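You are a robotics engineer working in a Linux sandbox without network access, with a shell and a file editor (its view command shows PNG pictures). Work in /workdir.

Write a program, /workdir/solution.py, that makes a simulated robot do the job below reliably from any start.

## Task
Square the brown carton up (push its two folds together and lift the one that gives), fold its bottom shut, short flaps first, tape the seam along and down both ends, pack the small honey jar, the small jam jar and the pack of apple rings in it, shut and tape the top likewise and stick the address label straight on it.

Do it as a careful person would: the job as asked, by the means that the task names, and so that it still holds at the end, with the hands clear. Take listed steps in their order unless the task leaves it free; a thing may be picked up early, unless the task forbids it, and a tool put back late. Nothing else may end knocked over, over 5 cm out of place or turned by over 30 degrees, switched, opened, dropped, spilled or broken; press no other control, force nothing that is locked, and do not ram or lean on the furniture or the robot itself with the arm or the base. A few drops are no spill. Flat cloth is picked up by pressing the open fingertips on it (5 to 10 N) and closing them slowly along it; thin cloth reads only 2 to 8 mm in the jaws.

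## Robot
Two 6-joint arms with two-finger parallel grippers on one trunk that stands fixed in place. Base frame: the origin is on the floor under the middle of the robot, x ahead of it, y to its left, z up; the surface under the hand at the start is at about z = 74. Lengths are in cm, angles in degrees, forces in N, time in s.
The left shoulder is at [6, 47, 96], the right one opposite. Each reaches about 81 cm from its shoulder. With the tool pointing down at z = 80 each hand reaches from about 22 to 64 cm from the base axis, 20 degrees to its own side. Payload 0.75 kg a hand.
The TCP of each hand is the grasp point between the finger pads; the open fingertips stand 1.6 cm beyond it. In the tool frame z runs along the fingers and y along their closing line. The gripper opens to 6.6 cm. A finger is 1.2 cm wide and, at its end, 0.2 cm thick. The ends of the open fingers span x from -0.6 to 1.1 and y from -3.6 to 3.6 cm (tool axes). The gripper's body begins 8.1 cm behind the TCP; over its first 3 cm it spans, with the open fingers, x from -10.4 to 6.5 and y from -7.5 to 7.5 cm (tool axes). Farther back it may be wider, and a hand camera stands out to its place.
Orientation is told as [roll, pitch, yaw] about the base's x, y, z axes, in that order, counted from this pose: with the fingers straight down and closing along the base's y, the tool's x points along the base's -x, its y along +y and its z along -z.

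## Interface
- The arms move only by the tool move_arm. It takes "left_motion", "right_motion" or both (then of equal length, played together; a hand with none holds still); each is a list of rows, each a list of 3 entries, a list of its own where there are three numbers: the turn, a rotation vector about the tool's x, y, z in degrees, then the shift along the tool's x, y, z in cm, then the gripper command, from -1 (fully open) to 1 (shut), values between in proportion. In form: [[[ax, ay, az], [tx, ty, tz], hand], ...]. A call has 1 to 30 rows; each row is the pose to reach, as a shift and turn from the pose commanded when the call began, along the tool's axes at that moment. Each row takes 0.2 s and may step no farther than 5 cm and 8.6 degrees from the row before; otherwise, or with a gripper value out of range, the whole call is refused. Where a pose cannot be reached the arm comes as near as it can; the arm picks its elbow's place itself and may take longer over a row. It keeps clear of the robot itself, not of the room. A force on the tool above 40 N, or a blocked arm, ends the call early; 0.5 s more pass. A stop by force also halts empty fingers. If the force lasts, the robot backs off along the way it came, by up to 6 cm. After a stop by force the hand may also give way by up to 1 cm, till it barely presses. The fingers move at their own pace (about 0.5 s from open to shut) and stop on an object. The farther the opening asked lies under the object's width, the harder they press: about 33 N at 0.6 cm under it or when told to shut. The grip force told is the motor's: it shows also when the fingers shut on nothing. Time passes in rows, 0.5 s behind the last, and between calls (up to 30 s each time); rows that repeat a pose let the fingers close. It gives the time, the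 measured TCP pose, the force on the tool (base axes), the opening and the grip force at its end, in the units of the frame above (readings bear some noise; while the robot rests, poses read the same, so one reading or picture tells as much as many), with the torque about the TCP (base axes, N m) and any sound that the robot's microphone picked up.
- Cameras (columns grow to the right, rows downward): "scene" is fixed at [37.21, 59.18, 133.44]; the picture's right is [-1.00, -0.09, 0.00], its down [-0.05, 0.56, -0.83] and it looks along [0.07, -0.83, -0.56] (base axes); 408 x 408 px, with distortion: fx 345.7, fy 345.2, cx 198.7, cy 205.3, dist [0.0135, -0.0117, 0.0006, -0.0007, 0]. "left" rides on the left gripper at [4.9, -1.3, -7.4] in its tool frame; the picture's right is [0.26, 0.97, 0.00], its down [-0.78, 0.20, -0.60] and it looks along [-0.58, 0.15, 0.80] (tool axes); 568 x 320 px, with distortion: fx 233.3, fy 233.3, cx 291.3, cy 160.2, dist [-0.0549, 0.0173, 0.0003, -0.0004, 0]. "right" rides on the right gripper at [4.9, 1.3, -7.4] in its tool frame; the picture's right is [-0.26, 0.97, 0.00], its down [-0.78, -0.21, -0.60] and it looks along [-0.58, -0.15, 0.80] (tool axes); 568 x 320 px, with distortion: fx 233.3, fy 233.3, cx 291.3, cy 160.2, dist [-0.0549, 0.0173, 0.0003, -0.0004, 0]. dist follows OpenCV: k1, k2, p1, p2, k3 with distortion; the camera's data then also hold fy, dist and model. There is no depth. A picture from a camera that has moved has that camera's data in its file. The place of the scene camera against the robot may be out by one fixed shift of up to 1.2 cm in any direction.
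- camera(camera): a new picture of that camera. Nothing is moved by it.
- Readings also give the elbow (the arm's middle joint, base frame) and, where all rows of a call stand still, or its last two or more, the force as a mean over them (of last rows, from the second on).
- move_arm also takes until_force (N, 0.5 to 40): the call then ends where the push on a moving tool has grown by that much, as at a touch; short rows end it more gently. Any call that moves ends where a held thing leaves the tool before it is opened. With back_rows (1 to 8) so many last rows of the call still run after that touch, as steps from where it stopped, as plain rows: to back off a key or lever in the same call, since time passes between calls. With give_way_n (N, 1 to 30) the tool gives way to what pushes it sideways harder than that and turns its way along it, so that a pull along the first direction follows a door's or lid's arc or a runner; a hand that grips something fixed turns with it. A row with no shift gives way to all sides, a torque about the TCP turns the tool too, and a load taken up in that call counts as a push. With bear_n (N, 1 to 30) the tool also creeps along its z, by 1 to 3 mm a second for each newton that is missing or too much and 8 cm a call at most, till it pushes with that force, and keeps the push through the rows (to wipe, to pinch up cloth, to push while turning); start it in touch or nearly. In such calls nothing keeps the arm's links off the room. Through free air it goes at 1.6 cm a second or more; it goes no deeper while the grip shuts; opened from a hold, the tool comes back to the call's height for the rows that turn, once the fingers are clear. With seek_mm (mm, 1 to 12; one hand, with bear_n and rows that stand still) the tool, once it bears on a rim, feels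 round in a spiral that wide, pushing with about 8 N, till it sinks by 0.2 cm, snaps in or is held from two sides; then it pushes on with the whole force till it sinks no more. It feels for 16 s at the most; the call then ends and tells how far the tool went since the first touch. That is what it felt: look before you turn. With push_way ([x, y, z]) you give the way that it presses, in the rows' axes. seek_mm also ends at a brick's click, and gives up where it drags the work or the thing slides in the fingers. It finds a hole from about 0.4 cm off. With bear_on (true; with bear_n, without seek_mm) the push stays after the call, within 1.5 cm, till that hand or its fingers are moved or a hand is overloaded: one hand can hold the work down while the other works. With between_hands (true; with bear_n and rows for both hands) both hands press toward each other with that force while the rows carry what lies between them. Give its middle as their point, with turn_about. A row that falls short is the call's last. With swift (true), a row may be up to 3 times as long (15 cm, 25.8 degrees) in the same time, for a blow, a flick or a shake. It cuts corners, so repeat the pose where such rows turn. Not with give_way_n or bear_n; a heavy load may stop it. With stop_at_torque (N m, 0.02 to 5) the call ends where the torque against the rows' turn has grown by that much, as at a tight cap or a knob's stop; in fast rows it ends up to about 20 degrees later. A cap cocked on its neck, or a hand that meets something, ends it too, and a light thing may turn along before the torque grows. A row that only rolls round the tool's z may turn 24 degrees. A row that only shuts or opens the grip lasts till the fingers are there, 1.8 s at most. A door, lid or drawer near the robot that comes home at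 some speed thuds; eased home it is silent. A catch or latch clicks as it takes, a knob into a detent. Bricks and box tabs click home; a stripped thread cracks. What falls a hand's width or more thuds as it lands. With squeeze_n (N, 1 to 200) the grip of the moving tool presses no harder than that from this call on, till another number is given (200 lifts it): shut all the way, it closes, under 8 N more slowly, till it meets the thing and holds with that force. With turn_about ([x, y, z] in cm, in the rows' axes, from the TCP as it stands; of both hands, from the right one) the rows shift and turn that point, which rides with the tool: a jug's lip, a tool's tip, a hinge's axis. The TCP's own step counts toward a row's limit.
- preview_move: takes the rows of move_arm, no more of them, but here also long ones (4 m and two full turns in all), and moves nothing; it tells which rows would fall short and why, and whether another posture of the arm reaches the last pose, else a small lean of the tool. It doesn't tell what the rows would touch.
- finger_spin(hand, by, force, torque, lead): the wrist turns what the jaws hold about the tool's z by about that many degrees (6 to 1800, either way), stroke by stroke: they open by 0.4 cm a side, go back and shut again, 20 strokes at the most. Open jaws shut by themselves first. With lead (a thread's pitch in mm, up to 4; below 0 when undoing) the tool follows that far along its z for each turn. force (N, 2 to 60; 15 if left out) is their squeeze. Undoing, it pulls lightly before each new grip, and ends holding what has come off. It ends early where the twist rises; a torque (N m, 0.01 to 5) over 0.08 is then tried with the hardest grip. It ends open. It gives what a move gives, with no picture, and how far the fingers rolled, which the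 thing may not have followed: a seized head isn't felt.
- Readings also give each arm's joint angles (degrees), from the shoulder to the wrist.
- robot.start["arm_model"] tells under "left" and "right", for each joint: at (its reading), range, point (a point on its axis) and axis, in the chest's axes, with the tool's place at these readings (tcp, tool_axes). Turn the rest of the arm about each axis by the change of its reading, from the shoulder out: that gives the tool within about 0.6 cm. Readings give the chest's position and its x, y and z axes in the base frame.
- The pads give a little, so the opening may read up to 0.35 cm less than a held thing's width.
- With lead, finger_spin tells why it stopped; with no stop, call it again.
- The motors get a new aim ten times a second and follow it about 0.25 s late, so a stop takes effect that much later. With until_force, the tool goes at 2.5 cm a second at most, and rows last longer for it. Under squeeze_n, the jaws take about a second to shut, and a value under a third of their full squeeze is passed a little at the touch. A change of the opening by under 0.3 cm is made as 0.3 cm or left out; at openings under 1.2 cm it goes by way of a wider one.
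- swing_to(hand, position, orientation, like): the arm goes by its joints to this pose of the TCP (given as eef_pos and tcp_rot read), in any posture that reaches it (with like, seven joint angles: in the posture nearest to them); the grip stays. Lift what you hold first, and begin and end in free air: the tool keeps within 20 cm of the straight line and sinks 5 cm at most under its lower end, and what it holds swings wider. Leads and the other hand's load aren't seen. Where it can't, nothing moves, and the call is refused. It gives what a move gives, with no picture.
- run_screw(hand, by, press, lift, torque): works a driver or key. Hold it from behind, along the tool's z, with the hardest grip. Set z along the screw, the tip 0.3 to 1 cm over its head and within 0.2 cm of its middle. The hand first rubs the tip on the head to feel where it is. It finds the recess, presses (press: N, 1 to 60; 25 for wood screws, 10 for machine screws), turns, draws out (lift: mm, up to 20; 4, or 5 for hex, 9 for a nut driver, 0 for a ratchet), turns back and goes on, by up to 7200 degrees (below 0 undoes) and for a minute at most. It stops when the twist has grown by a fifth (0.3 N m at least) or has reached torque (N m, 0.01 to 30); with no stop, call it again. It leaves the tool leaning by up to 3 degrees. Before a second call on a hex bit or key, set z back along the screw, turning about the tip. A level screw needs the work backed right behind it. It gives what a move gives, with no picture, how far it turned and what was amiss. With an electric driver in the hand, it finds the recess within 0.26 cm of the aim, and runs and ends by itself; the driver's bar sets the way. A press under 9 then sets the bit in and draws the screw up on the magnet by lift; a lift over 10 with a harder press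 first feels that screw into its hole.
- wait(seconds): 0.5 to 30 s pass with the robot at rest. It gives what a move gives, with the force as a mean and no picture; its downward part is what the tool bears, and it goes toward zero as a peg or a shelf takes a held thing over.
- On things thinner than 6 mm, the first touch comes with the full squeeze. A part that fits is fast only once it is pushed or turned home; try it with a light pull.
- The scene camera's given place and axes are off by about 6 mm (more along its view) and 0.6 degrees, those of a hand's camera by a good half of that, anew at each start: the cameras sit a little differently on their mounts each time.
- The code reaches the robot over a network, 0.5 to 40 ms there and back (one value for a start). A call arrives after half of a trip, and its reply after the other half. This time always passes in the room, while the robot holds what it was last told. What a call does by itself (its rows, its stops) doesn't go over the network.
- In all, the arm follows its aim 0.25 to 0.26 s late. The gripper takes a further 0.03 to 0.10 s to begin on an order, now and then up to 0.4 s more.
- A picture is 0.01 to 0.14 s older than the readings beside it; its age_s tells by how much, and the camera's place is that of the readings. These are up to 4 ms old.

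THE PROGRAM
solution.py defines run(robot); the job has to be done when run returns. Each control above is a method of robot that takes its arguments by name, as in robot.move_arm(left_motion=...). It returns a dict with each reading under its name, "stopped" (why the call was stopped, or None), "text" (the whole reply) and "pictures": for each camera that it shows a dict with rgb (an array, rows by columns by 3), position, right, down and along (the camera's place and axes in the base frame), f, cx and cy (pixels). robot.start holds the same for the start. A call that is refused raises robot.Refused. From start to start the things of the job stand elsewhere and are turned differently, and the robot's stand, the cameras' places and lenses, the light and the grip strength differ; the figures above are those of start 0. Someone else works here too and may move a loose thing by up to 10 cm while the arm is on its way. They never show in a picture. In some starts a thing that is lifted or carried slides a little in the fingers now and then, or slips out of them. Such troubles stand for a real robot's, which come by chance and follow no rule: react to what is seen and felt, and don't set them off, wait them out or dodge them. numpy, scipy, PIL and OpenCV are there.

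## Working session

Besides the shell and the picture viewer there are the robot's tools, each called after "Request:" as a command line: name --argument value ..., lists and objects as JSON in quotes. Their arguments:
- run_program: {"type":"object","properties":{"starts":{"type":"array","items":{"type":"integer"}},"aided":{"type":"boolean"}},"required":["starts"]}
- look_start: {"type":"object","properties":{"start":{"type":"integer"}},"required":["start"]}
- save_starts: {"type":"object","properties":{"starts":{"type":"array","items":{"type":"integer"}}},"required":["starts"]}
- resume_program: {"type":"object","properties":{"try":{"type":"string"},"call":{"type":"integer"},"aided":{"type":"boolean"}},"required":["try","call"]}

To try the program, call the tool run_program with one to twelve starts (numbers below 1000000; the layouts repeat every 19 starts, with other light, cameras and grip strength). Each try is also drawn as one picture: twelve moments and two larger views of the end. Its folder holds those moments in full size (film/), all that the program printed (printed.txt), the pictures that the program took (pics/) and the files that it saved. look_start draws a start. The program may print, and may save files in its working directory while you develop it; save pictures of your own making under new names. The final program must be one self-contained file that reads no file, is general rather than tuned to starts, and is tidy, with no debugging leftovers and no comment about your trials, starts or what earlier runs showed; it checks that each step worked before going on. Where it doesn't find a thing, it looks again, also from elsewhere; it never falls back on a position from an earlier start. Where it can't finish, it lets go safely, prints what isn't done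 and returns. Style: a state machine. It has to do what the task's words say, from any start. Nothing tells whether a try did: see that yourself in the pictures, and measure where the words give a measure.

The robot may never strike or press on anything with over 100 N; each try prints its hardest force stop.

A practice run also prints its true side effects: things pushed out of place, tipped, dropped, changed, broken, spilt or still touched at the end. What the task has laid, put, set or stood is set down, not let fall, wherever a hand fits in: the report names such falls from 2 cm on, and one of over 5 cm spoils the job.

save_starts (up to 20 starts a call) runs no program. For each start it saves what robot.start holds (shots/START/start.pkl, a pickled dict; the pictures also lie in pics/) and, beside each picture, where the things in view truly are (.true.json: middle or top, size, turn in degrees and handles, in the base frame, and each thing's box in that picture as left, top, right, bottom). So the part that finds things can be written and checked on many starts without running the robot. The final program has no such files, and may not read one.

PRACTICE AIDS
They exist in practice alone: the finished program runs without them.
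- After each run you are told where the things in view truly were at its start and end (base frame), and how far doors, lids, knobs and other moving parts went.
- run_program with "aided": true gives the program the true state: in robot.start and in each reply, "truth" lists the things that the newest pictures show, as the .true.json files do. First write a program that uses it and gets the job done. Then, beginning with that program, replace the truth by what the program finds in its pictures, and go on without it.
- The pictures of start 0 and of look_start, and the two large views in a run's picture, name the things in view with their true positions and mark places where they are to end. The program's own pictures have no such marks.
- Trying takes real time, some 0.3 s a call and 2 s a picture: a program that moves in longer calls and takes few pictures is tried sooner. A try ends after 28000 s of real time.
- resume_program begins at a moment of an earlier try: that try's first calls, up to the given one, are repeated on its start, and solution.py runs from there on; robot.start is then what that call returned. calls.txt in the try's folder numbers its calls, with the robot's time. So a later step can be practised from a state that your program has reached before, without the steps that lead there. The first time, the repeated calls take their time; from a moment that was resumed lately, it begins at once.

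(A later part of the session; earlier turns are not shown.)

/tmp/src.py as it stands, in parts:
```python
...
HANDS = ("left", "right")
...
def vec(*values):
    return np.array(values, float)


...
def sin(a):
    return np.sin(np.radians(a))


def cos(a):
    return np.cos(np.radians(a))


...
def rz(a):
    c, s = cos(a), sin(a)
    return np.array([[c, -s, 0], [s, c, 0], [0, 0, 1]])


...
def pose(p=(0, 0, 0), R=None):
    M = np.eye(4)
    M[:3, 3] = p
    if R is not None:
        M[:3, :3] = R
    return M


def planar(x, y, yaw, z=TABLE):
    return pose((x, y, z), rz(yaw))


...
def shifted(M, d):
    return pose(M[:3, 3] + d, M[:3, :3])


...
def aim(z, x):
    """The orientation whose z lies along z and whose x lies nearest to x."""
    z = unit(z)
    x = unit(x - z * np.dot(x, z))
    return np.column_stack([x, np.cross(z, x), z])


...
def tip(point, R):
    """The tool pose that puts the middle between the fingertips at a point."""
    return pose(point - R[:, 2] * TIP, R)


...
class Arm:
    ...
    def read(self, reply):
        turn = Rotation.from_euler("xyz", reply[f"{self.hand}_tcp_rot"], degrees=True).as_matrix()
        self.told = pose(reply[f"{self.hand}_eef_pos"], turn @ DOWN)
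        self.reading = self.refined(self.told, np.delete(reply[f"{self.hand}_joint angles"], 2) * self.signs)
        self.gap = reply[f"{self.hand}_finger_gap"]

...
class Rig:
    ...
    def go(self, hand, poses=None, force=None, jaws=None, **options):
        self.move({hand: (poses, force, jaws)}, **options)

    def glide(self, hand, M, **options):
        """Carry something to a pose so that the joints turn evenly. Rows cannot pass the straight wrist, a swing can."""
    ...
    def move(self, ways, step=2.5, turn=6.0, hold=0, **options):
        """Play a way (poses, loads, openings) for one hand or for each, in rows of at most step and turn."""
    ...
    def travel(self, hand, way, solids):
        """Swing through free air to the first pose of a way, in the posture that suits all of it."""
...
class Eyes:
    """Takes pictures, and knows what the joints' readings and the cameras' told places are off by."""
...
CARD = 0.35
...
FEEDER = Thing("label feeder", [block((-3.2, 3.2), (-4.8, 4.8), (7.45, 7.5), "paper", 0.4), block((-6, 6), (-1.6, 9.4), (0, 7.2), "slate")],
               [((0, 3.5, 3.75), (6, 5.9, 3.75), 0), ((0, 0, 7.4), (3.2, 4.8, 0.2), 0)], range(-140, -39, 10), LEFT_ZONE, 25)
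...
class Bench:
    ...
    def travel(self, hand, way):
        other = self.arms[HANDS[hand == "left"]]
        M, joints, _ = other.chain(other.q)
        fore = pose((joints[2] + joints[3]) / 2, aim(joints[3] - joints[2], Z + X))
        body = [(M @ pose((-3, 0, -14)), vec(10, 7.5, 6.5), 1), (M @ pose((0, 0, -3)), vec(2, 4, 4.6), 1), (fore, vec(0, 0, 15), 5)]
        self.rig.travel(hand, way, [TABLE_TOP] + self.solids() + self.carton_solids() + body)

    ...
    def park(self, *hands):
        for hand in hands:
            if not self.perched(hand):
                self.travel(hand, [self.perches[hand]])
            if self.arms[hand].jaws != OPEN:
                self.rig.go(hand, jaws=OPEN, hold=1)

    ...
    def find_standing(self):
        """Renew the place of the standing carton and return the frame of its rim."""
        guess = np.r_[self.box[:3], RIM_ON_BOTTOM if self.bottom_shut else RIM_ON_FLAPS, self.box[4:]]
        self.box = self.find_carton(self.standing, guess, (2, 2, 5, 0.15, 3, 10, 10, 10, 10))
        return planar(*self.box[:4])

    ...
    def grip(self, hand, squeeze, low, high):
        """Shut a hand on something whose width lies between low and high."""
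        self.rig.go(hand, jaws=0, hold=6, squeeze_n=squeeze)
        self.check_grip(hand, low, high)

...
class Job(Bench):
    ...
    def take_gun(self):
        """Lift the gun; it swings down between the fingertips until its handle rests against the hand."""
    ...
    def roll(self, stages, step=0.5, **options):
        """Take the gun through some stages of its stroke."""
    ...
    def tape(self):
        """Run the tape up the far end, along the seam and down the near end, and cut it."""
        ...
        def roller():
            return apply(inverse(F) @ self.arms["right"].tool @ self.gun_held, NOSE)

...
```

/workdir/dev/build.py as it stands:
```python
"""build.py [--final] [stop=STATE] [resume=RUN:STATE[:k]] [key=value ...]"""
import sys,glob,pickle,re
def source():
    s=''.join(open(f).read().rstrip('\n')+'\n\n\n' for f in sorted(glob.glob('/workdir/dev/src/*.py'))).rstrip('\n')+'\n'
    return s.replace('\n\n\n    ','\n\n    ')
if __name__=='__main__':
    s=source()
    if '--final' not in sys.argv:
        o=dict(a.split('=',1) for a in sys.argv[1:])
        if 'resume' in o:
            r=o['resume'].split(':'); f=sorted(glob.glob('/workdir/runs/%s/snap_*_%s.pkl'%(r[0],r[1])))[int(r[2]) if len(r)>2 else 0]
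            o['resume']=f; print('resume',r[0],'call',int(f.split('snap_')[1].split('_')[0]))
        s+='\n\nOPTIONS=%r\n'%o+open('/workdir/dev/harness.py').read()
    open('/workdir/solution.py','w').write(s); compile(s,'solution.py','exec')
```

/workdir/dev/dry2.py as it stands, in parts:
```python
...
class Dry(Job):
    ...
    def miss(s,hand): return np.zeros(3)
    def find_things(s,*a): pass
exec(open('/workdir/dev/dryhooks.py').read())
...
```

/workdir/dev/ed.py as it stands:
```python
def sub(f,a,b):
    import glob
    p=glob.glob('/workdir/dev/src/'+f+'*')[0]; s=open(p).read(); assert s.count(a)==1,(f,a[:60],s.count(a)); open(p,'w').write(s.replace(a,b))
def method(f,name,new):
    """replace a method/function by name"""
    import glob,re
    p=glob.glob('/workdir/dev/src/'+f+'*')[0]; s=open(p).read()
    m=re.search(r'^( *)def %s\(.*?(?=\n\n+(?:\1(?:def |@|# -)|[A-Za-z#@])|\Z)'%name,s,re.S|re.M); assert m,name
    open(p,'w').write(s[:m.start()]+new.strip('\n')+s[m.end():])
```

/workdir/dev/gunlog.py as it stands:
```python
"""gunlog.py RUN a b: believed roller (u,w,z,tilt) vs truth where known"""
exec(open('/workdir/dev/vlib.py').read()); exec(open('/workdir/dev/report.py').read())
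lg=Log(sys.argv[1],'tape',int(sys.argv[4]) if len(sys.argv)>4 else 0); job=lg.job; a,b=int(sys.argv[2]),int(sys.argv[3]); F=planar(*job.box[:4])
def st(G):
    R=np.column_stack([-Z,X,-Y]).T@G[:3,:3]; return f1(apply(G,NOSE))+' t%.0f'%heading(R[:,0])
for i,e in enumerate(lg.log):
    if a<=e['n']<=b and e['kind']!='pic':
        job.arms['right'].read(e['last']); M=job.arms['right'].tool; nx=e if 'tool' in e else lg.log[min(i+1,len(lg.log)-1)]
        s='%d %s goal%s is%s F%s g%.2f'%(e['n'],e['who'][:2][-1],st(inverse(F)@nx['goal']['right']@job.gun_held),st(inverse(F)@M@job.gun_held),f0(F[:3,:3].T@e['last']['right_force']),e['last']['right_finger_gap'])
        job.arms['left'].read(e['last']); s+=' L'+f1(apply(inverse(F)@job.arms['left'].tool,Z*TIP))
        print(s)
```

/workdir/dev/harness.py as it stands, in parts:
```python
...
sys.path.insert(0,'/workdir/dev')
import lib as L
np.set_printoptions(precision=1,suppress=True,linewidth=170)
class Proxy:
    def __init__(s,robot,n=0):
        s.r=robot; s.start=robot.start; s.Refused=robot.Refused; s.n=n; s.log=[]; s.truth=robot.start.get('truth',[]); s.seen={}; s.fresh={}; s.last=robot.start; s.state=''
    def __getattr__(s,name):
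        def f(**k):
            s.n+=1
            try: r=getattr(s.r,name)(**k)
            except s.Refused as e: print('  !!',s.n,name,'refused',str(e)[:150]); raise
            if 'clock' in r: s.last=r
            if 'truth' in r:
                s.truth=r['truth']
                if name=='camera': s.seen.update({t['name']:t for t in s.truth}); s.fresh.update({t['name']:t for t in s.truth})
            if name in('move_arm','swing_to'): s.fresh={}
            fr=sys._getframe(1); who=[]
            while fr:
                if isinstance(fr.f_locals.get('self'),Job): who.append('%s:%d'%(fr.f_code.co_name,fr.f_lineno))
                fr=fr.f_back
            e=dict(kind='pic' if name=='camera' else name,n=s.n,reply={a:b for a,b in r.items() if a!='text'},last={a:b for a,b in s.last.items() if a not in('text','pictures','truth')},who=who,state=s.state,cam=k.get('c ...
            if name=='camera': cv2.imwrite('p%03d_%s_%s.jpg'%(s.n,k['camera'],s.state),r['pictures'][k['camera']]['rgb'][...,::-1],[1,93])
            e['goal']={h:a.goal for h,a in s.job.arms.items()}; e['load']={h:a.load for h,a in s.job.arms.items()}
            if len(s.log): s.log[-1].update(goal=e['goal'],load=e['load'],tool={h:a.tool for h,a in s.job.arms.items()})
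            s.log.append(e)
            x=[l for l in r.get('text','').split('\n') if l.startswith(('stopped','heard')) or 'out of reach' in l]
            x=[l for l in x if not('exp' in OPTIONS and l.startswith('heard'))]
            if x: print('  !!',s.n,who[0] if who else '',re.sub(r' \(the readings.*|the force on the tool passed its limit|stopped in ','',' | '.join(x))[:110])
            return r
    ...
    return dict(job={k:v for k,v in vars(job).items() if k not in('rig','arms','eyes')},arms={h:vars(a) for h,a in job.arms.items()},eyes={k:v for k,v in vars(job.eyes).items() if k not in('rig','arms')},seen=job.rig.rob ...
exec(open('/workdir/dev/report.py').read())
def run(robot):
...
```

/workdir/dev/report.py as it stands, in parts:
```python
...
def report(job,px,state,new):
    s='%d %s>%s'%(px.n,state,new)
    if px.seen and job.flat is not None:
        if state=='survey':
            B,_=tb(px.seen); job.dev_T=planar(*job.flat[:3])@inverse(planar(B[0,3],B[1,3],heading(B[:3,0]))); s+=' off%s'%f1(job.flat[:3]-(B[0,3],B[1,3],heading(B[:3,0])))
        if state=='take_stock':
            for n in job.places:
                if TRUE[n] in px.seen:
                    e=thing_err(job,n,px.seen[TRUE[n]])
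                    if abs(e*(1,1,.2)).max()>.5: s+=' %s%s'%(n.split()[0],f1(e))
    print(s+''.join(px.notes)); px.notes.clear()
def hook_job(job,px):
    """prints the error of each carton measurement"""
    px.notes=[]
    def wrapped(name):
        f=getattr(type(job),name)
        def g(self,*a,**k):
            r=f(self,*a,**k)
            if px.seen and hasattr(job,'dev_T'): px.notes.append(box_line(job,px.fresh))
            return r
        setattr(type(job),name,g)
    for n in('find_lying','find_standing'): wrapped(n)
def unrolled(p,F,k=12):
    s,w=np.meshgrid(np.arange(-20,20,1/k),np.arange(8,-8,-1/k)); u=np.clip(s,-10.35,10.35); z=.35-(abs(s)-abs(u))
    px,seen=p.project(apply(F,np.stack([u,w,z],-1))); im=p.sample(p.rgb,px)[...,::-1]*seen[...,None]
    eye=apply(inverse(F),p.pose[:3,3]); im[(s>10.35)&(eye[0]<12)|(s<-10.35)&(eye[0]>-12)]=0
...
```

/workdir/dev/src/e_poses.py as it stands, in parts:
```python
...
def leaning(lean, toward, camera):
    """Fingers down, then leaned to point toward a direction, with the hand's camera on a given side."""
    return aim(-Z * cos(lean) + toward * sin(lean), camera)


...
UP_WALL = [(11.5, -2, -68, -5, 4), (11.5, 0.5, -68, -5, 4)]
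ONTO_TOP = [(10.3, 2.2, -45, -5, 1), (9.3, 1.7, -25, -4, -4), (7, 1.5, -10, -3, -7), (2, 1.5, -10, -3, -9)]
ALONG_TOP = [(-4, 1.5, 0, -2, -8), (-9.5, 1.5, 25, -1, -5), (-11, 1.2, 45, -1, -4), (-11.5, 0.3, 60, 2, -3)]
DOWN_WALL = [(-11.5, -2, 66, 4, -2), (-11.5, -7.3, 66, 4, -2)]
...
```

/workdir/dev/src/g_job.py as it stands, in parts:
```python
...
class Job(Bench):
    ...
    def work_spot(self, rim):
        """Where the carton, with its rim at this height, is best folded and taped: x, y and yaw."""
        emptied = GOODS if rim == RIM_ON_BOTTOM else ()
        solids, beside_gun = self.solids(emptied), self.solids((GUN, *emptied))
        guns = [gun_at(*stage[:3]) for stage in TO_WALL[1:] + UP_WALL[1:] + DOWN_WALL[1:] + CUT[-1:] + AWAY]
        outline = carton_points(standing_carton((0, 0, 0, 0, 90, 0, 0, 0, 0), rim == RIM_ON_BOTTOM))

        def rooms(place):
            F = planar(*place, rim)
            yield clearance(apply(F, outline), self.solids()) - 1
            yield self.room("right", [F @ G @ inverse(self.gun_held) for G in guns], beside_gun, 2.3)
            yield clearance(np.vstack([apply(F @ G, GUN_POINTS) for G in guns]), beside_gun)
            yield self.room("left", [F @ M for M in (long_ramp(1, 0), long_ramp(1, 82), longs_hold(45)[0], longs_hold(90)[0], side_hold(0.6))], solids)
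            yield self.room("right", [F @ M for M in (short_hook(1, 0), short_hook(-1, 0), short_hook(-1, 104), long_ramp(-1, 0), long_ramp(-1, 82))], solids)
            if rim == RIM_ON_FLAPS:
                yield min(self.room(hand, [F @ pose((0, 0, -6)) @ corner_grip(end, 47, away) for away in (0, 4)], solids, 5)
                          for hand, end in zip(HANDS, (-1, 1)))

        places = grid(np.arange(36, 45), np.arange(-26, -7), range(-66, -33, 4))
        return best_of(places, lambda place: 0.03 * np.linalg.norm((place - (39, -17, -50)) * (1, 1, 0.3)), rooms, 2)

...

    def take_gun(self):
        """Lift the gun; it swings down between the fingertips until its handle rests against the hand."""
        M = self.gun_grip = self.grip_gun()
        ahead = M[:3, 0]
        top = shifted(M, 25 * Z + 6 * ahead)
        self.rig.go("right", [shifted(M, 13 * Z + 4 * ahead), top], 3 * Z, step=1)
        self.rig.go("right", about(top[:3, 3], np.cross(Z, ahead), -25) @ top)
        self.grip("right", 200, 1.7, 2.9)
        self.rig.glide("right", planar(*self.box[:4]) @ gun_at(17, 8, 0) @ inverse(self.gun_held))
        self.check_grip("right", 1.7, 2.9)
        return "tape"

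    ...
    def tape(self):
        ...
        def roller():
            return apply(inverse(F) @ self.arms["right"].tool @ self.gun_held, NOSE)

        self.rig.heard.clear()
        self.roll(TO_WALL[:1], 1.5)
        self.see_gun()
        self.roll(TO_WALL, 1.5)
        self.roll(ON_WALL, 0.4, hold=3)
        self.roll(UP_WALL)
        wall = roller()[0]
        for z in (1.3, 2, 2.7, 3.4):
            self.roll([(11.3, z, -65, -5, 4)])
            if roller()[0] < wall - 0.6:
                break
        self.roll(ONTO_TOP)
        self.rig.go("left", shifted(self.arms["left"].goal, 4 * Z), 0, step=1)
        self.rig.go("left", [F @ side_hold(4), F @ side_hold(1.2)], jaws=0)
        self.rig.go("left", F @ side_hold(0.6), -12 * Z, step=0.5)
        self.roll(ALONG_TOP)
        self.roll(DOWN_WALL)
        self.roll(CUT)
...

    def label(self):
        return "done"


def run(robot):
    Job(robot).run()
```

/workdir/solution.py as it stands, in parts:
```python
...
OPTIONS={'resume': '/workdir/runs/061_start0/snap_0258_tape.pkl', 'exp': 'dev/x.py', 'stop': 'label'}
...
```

View /workdir/view/b.png

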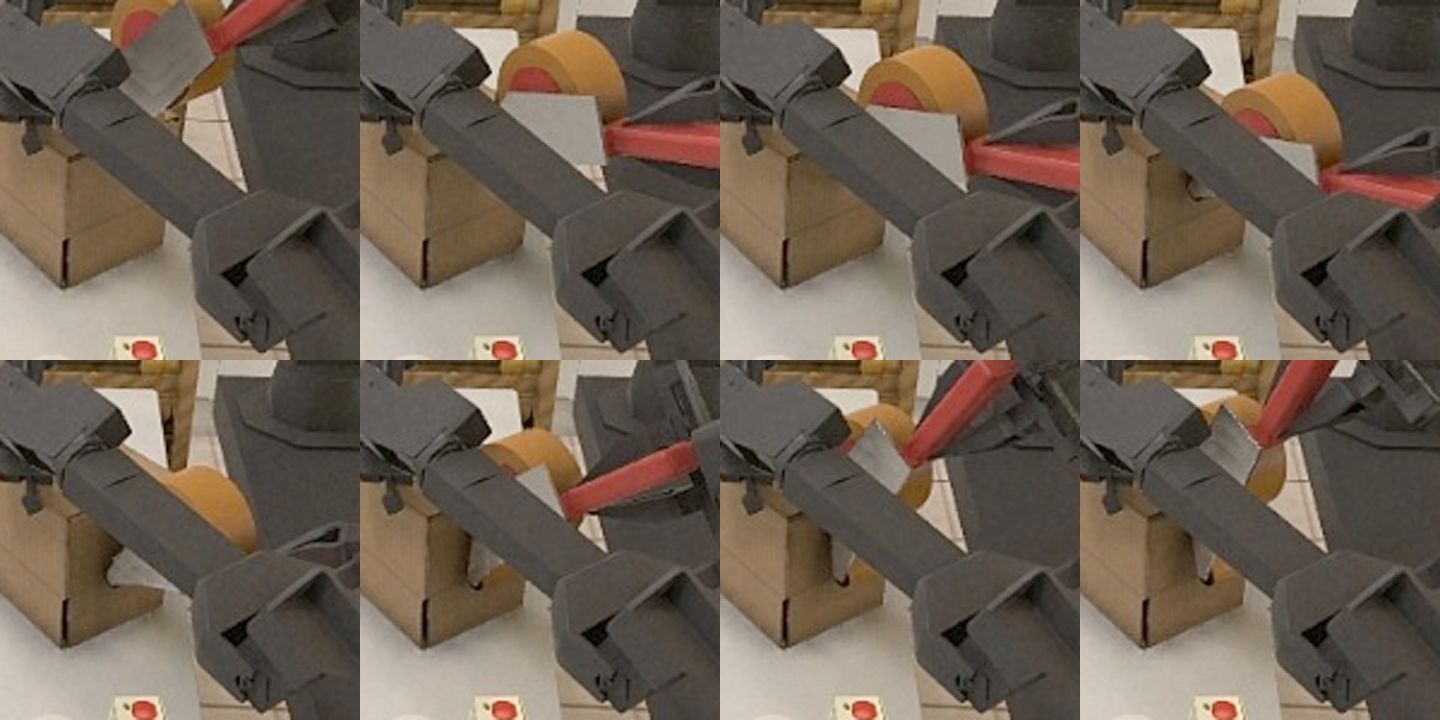

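```bash
cd /workdir
cp runs/061_start0/snap_0258_tape.pkl runs/063_start0/; python3 dev/gunlog.py 063_start0 259 279 | cut -d' ' -f1,3-14;  python3 dev/gunlog.py 061_start0 259 267 | cut -d' ' -f1,3-14
```

```text
259 goal(15.0 -0.0 3.0) t-40 is(15.2 -0.2 2.6) t-40 F(-12 -10 -9) g2.17
261 goal(15.0 -0.0 3.0) t-40 is(15.2 -0.1 2.6) t-40 F(-11 -8 -8) g2.17
263 goal(13.2 0.1 -2.6) t-63 is(13.3 -0.1 -3.0) t-63 F(-14 -8 -4) g2.17
264 goal(11.7 0.1 -2.6) t-63 is(11.6 0.0 -3.5) t-63 F(10 4 -8) g2.17
265 goal(11.8 0.1 0.9) t-69 is(11.2 0.2 1.1) t-71 F(1 1 -8) g2.17
266 goal(11.6 0.1 1.7) t-66 is(10.6 0.2 1.8) t-68 F(14 10 -8) g2.17
267 goal(11.6 0.1 2.4) t-66 is(10.6 0.1 2.6) t-68 F(0 0 -8) g2.17
268 goal(11.6 0.1 3.1) t-66 is(10.6 0.1 3.3) t-68 F(0 0 -9) g2.17
269 goal(11.6 0.1 3.8) t-66 is(10.6 -0.0 4.0) t-68 F(0 -0 -8) g2.17
270 goal(9.1 0.1 2.1) t-25 is(8.5 -0.1 1.6) t-26 F(9 8 3) g2.17
271 goal(1.8 0.1 1.9) t-11 is(1.3 -0.4 1.4) t-12 F(4 7 6) g2.17
272 goal(1.8 0.1 1.9) t-11 is(1.2 -0.4 1.4) t-12 F(4 7 5) g2.17
273 goal(1.8 0.1 1.9) t-11 is(1.2 -0.4 1.4) t-12 F(3 7 4) g2.17
274 goal(1.8 0.1 1.9) t-11 is(1.2 -0.5 1.4) t-12 F(3 5 3) g2.17
275 goal(-6.4 0.1 1.4) t9 is(-6.5 -0.1 1.3) t8 F(3 -7 1) g2.17
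276 goal(-10.8 0.1 1.2) t37 is(-11.6 -0.5 0.1) t36 F(6 -8 -8) g2.17
277 goal(-12.0 0.1 0.3) t59 is(-11.9 -0.2 -0.6) t59 F(11 -9 -7) g2.17
278 goal(-12.0 0.1 -7.3) t65 is(-11.7 -0.3 -8.2) t65 F(-4 2 -1) g2.17
279 goal(-12.0 0.1 -7.3) t54 is(-11.7 -0.3 -8.5) t55 F(-12 9 -6) g2.17
259 goal(13.0 -0.0 -3.5) t-62 is(13.0 -0.1 -4.0) t-62 F(-13 -9 -3) g2.17
261 goal(13.0 -0.0 -3.5) t-62 is(13.0 -0.0 -3.9) t-62 F(-11 -8 -2) g2.17
263 goal(11.5 0.0 -3.5) t-62 is(11.3 -0.0 -4.5) t-63 F(18 8 -7) g2.17
265 goal(11.5 0.0 -3.5) t-62 is(11.2 -0.0 -4.4) t-63 F(17 8 -8) g2.17
267 goal(11.5 0.0 0.5) t-68 is(10.8 -0.1 0.8) t-70 F(0 0 -9) g2.17
```

```bash
cd /workdir; python3 - <<'E'
exec(open('/workdir/dev/ed.py').read())
import re
p='/workdir/dev/src/e_poses.py'; s=open(p).read()
s=s[:s.index('ALONG_TOP =')]+'''ALONG_TOP = [(-4, 1.5, 0, -2, -8), (-9.3, 1.5, 25, -1, -7)]
DOWN_WALL = [(-10.8, 1.4, 45, 0, -6), (-11.4, 0.7, 60, 4, -5), (-11.5, 0, 69, 7, -2), (-11.5, -4.3, 69, 7, -1)]
CUT = [(-10.35 - max(1.15, 2.3 * cos(tilt) - 1.3 * sin(tilt)), -4.6, tilt, 4, -2) for tilt in (55, 45, 35, 25)]
AWAY = [(-15, -5, 20, 0, 0), (-16, 8, 0, 0, 0)]

LABEL_SPOT = pose((0, 3.3, CARD))  # in the label's own frame, x runs from its free end to its far end


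def label_pinch(side):
    """The left hand with one finger over and one under the free end of the label."""
    return tip(vec(-3.3, 0, 0), aim(X * cos(20) - Z * sin(20), side * Y))


def label_press(x, lean):
    """The right hand with its fingertips side by side on the label."""
    return tip(vec(x, 0, 0.6 * sin(lean)), leaning(lean, -X, X))
'''
open(p,'w').write(s)
sub('g','TO_WALL[1:] + UP_WALL[1:] + DOWN_WALL[1:] + CUT[-1:] + AWAY','TO_WALL[1:] + UP_WALL[1:] + DOWN_WALL[-1:] + CUT[-1:] + AWAY')
sub('g','''        self.roll(UP_WALL)
        wall = roller()[0]
''','''        wall = roller()[0]
        self.roll(UP_WALL)
''')
sub('g','wall - 0.6','wall - 0.9')
method('g','label','''
    def label(self):
        """Pinch the label's free end, draw it off the feeder, lay it on the top and rub it down."""
        target = self.find_standing() @ LABEL_SPOT
        self.find_things([FEEDER], "left")
        L = planar(*self.places[FEEDER.name]) @ pose(7.5 * Z, rz(90))
        pinch = label_pinch(1)
        M, N = L @ pinch, target @ pinch
        back = -L[:3, 0]
        self.travel("left", [shifted(M, 5 * back + 2 * Z), M, shifted(N, 8 * Z), N])
        self.rig.go("left", shifted(M, 4 * back), jaws=3, hold=1)
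        self.rig.go("left", M, step=0.7, hold=1)
        self.shot()
        self.grip("left", 200, 0, 0.3)
        self.shot()
        self.rig.go("left", shifted(M, 4 * back + Z), step=0.5)
        self.shot()
        self.rig.go("left", shifted(M, 9 * back + 2 * Z), step=0.5)
        self.shot()
        self.rig.go("left", shifted(M, 9 * back + 12 * Z))
        self.rig.glide("left", shifted(N, 9 * Z))
        self.shot()
        for height in (6, 4, 2.5, 1.2):
            self.rig.go("left", shifted(N, height * Z + target[:3, 0] * (8.1 - np.sqrt(8.1 ** 2 - min(height, 3.5) ** 2))), step=0.5)
            self.shot()
        self.rig.go("left", shifted(N, 0.3 * Z), step=0.5)
        self.shot()
        self.travel("right", [target @ shifted(label_press(1, 10), 5 * Z), target @ label_press(-4, 10)])
        self.rig.go("right", target @ shifted(label_press(1, 10), Z), jaws=3, hold=1)
        self.rig.go("right", target @ label_press(1, 10), -6 * Z, step=0.5, hold=1)
        self.rig.go("right", target @ label_press(4, 10), step=0.5)
        self.shot()
        self.rig.go("left", jaws=1.5, hold=2)
        self.shot()
        self.rig.go("left", shifted(N, 0.3 * Z - 4 * target[:3, 0]), step=0.5)
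        self.shot()
        self.rig.go("left", shifted(N, 8 * Z - 9 * target[:3, 0]))
        self.park("left")
        self.rig.go("right", target @ label_press(-4.4, 10), step=0.5)
        self.rig.go("right", target @ shifted(label_press(-4, 10), 8 * Z), 0)
        self.park("right")
        self.shot()
        return "done"

    def shot(self):
        for eye in ("scene", *HANDS):
            self.eyes.take(eye)
''')
sub('g','''    def take_gun(self):''','''    def take_gun(self):''')
p='/workdir/dev/harness.py'; s=open(p).read()
s=s.replace("x=[l for l in x if not('exp' in OPTIONS and l.startswith('heard'))]","s.job.dev_heard=getattr(s.job,'dev_heard','')+''.join(w.strip()[0] for l in x if l.startswith('heard') for w in l[6:].split(',') if w.strip() in('rip','snap'))+('.' if s.state=='tape' and name=='move_arm' else '')\n            x=[l for l in x if not re.fullmatch(r'heard: (rip|snap|, )*',l) and not('left the tool' in l and s.state=='turn_over')]")
s=s.replace("import lib as L\n","import lib as L\n_print=print; _full=open('full.txt','w')\ndef say(*a): _print(*a,file=_full,flush=True)\ndef print(*a,**k): say(*a); _print(*a,**k)\n")
s=s.replace("'n=%d'","'n=%d'")
open(p,'w').write(s)
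p='/workdir/dev/report.py'; s=open(p).read()
s=s.replace("    print(s+''.join(px.notes)); px.notes.clear()","""    if state=='tape': s+=' '+job.dev_heard; job.dev_heard=''
    (print if 'v' in OPTIONS or state=='tape' or state=='take_stock' and '(' in s else say)(s+''.join(px.notes)); px.notes.clear()
    if state in('return_gun','label') and job.box is not None:
        P=[e for e in px.log if e['kind']=='pic'][-3:]; cv2.imwrite('tape_%d.png'%px.n,np.hstack([unrolled(p,planar(*job.box[:4])) for p in job.dev_last]))""")
s=s.replace("    for n in('find_lying','find_standing'): wrapped(n)","""    for n in('find_lying','find_standing'): wrapped(n)
    take=job.eyes.take; last={}
    def keep(eye): last[eye]=take(eye); type(job).dev_last=list(last.values()); return last[eye]
    Eyes.take=lambda self,eye: keep(eye)""")
open(p,'w').write(s)
E
sed -i 's/    def find_things(s,\*a): pass/    def find_things(s,*a): pass\n    def see_gun(s): pass\n    def shot(s): pass/' dev/dry2.py; python3 dev/dry2.py 0,18; python3 dev/build.py
```

```text
0 align [ 51. -18. -72.] 1.9 | stand_up [ 39. -17. -50.] 2.0 | turn_over [  40.  -18. -130.] [ 39. -17. -50.] 1.2 | hand_over h[36.  1.  0.] | hand_over j[34.  1.  0.] | hand_over p[ 30.  -0. -90.] | tape [roomr 0.0@1525] n=358
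18 align [ 51. -11. -72.] 1.8 | stand_up [ 39. -17. -50.] 2.0 | turn_over [  39.  -17. -125.] [ 39. -17. -50.] 1.2 | hand_over h[32.  1.  0.] | hand_over j[34.  1.  0.] | hand_over p[ 34.   2. -70.] | tape [roomr 0.0@1525] n=355
```

Request:
run_program --starts '[0,18]' --aided true

```text
start 0: the program ran to its end; ended at 392 s after 261 calls; force stops 0; side effects: parcel back bottom is still touched; parcel front bottom is still touched; picture: runs/065_start0/film.png
truly, at the start (base frame, cm): brown carton middle [49.7, -12.4, 74.2], turned -120.0 degrees; small honey jar middle [46.4, 12.6, 78.2], turned -84.0 degrees; brown carton inside top [46.1, -10.3, 81.3], turned -120.0 degrees; small jam jar middle [39.1, 11.8, 78.2], turned -84.0 degrees; pack of apple rings middle [31.8, 11.1, 78.3], turned -84.0 degrees; address label middle [58.0, 11.1, 81.5], turned -87.0 degrees; brown carton back bottom flap middle [35.5, -20.3, 75.1], turned to 0.0 degrees (shut 90.0, open 0.0); brown carton front bottom flap middle [42.5, -8.2, 74.2], turned to 0.0 degrees (shut 90.0, open 0.0); brown carton back wall middle [42.8, -24.5, 75.1], turned to 178.0 degrees (shut 90.0, open 0.0); brown carton left bottom flap middle [44.3, -5.8, 74.8], turned to 0.0 degrees (shut 90.0, open 0.0); farm goods board middle [39.1, 11.8, 74.4], turned -84.0 degrees; brown carton left wall middle [51.2, -9.8, 74.8], turned to 2.0 degrees (shut 90.0, open 0.0); brown carton back top flap middle [50.0, -28.7, 75.1], turned to 0.0 degrees (shut 90.0, open 0.0); brown carton front top flap middle [57.0, -16.6, 74.2], turned to 0.0 degrees (shut 90.0, open 0.0); brown carton left top flap middle [58.2, -13.8, 74.8], turned to 0.0 degrees (shut 90.0, open 0.0)
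truly, at the end (base frame, cm): brown carton middle [33.3, -22.0, 85.9], turned -52.0 degrees; small honey jar middle [46.4, 12.6, 78.2], turned -84.0 degrees; brown carton inside top [39.0, -17.6, 90.1], turned -52.0 degrees; small jam jar middle [39.1, 11.8, 78.2], turned -84.0 degrees; pack of apple rings middle [31.8, 11.1, 78.3], turned -84.0 degrees; address label middle [58.0, 11.1, 81.5], turned -87.0 degrees; brown carton left bottom flap middle [35.0, -12.4, 90.3], turned to 89.7 degrees (shut 90.0, open 0.0); brown carton left wall middle [32.8, -9.5, 85.9], turned to 89.8 degrees (shut 90.0, open 0.0); brown carton front bottom flap middle [36.1, -19.8, 90.7], turned to 89.8 degrees (shut 90.0, open 0.0); brown carton back bottom flap middle [41.9, -15.4, 90.7], turned to 89.9 degrees (shut 90.0, open 0.0); brown carton back wall middle [44.7, -13.2, 85.9], turned to 90.2 degrees (shut 90.0, open 0.0); brown carton right bottom flap middle [43.0, -22.9, 90.3], turned to 89.7 degrees (shut 90.0, open 0.0); brown carton left top flap middle [32.8, -9.5, 77.9], turned to 0.0 degrees (shut 90.0, open 0.0); brown carton front top flap middle [33.4, -21.9, 77.5], turned to 1.6 degrees (shut 90.0, open 0.0); brown carton back top flap middle [44.7, -13.3, 77.5], turned to 0.8 degrees (shut 90.0, open 0.0); brown carton right wall middle [45.2, -25.7, 85.9], turned to 89.8 degrees (shut 90.0, open 0.0)
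truly, parts that move: brown carton back bottom flap turns from 90 (shut) to 0 (open) degrees: 0 at the start, -1.5 to 90.3 on the way, 89.9 at the end; brown carton front bottom flap turns from 90 (shut) to 0 (open) degrees: 0 at the start, 0 to 90.3 on the way, 89.8 at the end; brown carton back wall turns from 90 (shut) to 0 (open) degrees: 178 at the start, 45 to 178 on the way, 90.2 at the end; brown carton left bottom flap turns from 90 (shut) to 0 (open) degrees: 0 at the start, -0.1 to 104.1 on the way, 89.7 at the end; brown carton left wall turns from 90 (shut) to 0 (open) degrees: 2 at the start, 2 to 135 on the way, 89.8 at the end; brown carton back top flap turns from 90 (shut) to 0 (open) degrees: 0 at the start, -0.1 to 3 on the way, 0.8 at the end; brown carton front top flap turns from 90 (shut) to 0 (open) degrees: 0 at the start, -0.7 to 1.7 on the way, 1.6 at the end; brown carton left top flap turns from 90 (shut) to 0 (open) degrees: 0 at the start, 0 to 0 on the way, 0 at the end
  !! 261 roll:1500 row 6 (right hand): the held thing left the tool; the commanded pose is now the measured one
 CRASH 261 tape Stopped('stopped in row 6 (right hand): the held thing left the tool; the commanded pose i [('tape', 1512), ('roll', 1500), ('go', 382), ('move', 409), ('play', 442)]

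start 18: the program ran to its end; ended at 1117 s after 742 calls; force stops 0; side effects: none; picture: runs/065_start18/film.png
truly, at the start (base frame, cm): brown carton middle [45.4, -8.2, 74.2], turned -89.0 degrees; small honey jar middle [47.6, 20.8, 78.2], turned -74.0 degrees; brown carton inside top [41.2, -8.2, 81.3], turned -89.0 degrees; small jam jar middle [40.6, 18.8, 78.2], turned -74.0 degrees; pack of apple rings middle [33.5, 16.8, 78.3], turned -74.0 degrees; address label middle [57.8, 16.5, 81.5], turned -90.0 degrees; brown carton left bottom flap middle [37.3, -5.2, 74.8], turned to 0.0 degrees (shut 90.0, open 0.0); brown carton front bottom flap middle [37.0, -8.3, 74.2], turned to 0.0 degrees (shut 90.0, open 0.0); brown carton back bottom flap middle [37.1, -22.2, 75.1], turned to 0.0 degrees (shut 90.0, open 0.0); brown carton left wall middle [45.3, -5.2, 74.8], turned to 2.0 degrees (shut 90.0, open 0.0); brown carton right bottom flap middle [37.5, -25.3, 74.4], turned to -0.0 degrees (shut 90.0, open 0.0); brown carton back wall middle [45.5, -22.2, 75.1], turned to 178.0 degrees (shut 90.0, open 0.0); farm goods board middle [40.6, 18.8, 74.4], turned -74.0 degrees; brown carton right wall middle [45.5, -25.2, 74.4], turned to 2.0 degrees (shut 90.0, open 0.0); brown carton left top flap middle [53.3, -5.1, 74.8], turned to 0.0 degrees (shut 90.0, open 0.0); brown carton front top flap middle [53.8, -8.1, 74.2], turned to 0.0 degrees (shut 90.0, open 0.0)
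truly, at the end (base frame, cm): brown carton middle [42.7, -10.1, 79.0], turned -45.0 degrees; address label middle [40.2, -13.0, 84.0], turned -135.0 degrees; farm goods board middle [40.6, 18.9, 74.4], turned -74.0 degrees; label feeder middle [61.3, 16.5, 77.7], turned -90.0 degrees; brown carton left top flap middle [33.0, -10.5, 83.4], turned to 89.9 degrees (shut 90.0, open 0.0); brown carton front top flap middle [40.2, -12.6, 83.8], turned to 90.2 degrees (shut 90.0, open 0.0); brown carton left wall middle [30.5, -8.0, 79.0], turned to 89.6 degrees (shut 90.0, open 0.0); brown carton back top flap middle [35.1, -17.8, 83.8], turned to 90.2 degrees (shut 90.0, open 0.0); brown carton right top flap middle [42.3, -19.9, 83.4], turned to 89.9 degrees (shut 90.0, open 0.0); brown carton back wall middle [32.6, -20.3, 79.0], turned to 90.4 degrees (shut 90.0, open 0.0)
truly, parts that move: brown carton left bottom flap turns from 90 (shut) to 0 (open) degrees: 0 at the start, -0.1 to 105.9 on the way, 89.7 at the end; brown carton front bottom flap turns from 90 (shut) to 0 (open) degrees: 0 at the start, 0 to 90.4 on the way, 90 at the end; brown carton back bottom flap turns from 90 (shut) to 0 (open) degrees: 0 at the start, -1.5 to 90.4 on the way, 90.1 at the end; brown carton left wall turns from 90 (shut) to 0 (open) degrees: 2 at the start, 2 to 135 on the way, 89.6 at the end; brown carton right bottom flap turns from 90 (shut) to 0 (open) degrees: -0 at the start, -0.1 to 103.9 on the way, 89.7 at the end; brown carton back wall turns from 90 (shut) to 0 (open) degrees: 178 at the start, 45 to 178 on the way, 90.4 at the end; brown carton right wall turns from 90 (shut) to 0 (open) degrees: 2 at the start, 2 to 135 on the way, 89.6 at the end; brown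 carton left top flap turns from 90 (shut) to 0 (open) degrees: 0 at the start, -2.4 to 101 on the way, 89.9 at the end
328 tape>return_gun ..r.r.....r.rrrr....rrrr.rr..r.s......
605 tape>return_gun ..r.r..r.rrrr....rrrr.rr..rrsr.s......
```

```bash
cd /workdir
ls -la --time-style=full-iso runs/065_start18/ | awk '{print $7,$9}' | sort | sed -n '2p;$p'; ls -la --time-style=full-iso runs/065_start0/ | awk '{print $7,$9}' | sort | sed -n '2p;$p'; cat runs/065_start18/full.txt | cut -c1-330; python3 - <<'E'
import cv2,glob,numpy as np
fs=sorted(glob.glob('/workdir/runs/065_start18/tape_*.png')); print(fs)
cv2.imwrite('/workdir/view/a.png',np.vstack([cv2.imread(f) for f in fs]))
E
```

```text
00:00:00.000000000 calls.txt
04:27:12.579370489 .
00:00:00.000000000 calls.txt
04:02:59.827309214 .
69 survey>take_stock off(-0.4 0.4 -0.2)
104 take_stock>align
117 align>align true(45.0 -14.8 -89.6 2.0) err(-0.0 -0.0 -0.2 0.2)
130 align>align true(42.1 -12.1 -92.3 2.0) err(0.0 0.0 -0.0 0.1)
143 align>align true(42.1 -12.2 -92.2 2.0) err(-0.0 0.0 -0.2 0.0)
156 align>align true(42.1 -12.3 -92.3 2.0) err(0.0 -0.0 -0.1 0.1)
161 align>square true(42.1 -12.3 -92.5 2.0) err(0.0 0.0 0.0 0.1)
185 square>square true(42.1 -12.3 -92.5 2.0) err(0.0 0.0 -0.0 0.1)
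190 square>stand_up true(42.2 -23.1 -92.6 87.3) err(0.1 -0.1 0.1 -0.4)
208 stand_up>fold_shorts
238 fold_shorts>fold_longs true(39.0 -16.8 -50.5)(94 -0 0 0 0) err(0.1 -0.1 0.0)(0 3 -1 2 3) true(38.5 -16.7 -51.0)(93 -0 58 0 0) err(0.1 0.0 -0.1)(0 2 0 2 3)
280 fold_longs>press_shut true(39.0 -17.0 -51.1)(93 -0 58 0 59) err(0.1 0.0 -0.5)(-0 2 0 -1 -4) true(39.7 -18.2 -53.1)(90 48 87 0 86) err(0.1 -0.1 -0.4)(-0 1 -5 -0 -3) true(39.9 -18.1 -53.0)(90 47 86 48 86) err(0.1 -0.2 -0.2)(-0 0 -5 3 -3)
288 press_shut>take_gun true(39.8 -18.2 -53.0)(90 90 90 90 90) err(0.2 -0.1 -0.2)(-0 2 0 3 0)
300 take_gun>tape
328 tape>return_gun ..r.r.....r.rrrr....rrrr.rr..r.s......
341 return_gun>turn_over true(39.8 -18.2 -53.1)(90 90 90 90 90) err(0.1 -0.1 -0.5)(0 -1 0 -0 0)
359 turn_over>turn_round
374 turn_round>turn_round true(39.2 -16.8 -125.1)(90 1 -0 -1 0) err(0.1 -0.1 0.1)(0 1 -1 1 2)
379 turn_round>choose_good true(38.9 -17.0 -50.9)(90 1 -0 0 0) err(0.1 -0.0 -0.2)(0 3 0 -0 2)
379 choose_good>hand_over
393 hand_over>choose_good
393 choose_good>put_in
416 put_in>choose_good true(38.9 -17.0 -50.9)(90 1 -0 0 0) err(0.1 -0.0 -0.1)(0 3 0 2 2)
416 choose_good>hand_over
431 hand_over>choose_good
431 choose_good>put_in
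454 put_in>choose_good true(38.9 -17.0 -50.9)(90 0 -0 0 0) err(0.1 -0.0 -0.1)(0 3 0 2 2)
454 choose_good>hand_over
468 hand_over>choose_good
468 choose_good>put_in
490 put_in>choose_good true(38.9 -17.0 -50.8)(90 0 -0 0 0) err(0.1 -0.0 -0.2)(0 2 1 2 3)
490 choose_good>fold_shorts
520 fold_shorts>fold_longs true(38.9 -17.0 -50.8)(90 0 -0 0 0) err(0.1 -0.0 -0.1)(0 3 0 2 2) true(39.0 -17.0 -50.6)(90 0 57 0 0) err(0.1 0.0 -0.3)(0 2 -4 2 3)
562 fold_longs>press_shut true(39.0 -17.0 -50.7)(90 0 57 0 57) err(0.1 -0.1 -0.4)(-0 2 -4 -2 -1) true(39.5 -17.7 -50.5)(90 47 86 0 87) err(0.1 -0.1 -0.2)(-0 1 -7 -2 -6) true(39.5 -17.7 -50.5)(90 47 87 47 87) err(0.1 -0.1 -0.0)(-1 1 -7 1 -6)
570 press_shut>take_gun true(39.5 -17.7 -50.5)(90 90 90 90 90) err(0.1 -0.3 -0.1)(-1 2 0 0 -0)
581 take_gun>tape
605 tape>return_gun ..r.r..r.rrrr....rrrr.rr..rrsr.s......
618 return_gun>label true(39.5 -17.7 -50.5)(90 90 90 90 90) err(0.1 -0.1 -0.2)(0 4 0 1 -0)
742 label>done true(39.5 -17.7 -50.5)(90 90 90 90 90) err(0.1 -0.1 -0.1)(0 5 0 1 -0)
['/workdir/runs/065_start18/tape_341.png', '/workdir/runs/065_start18/tape_618.png', '/workdir/runs/065_start18/tape_742.png']
```

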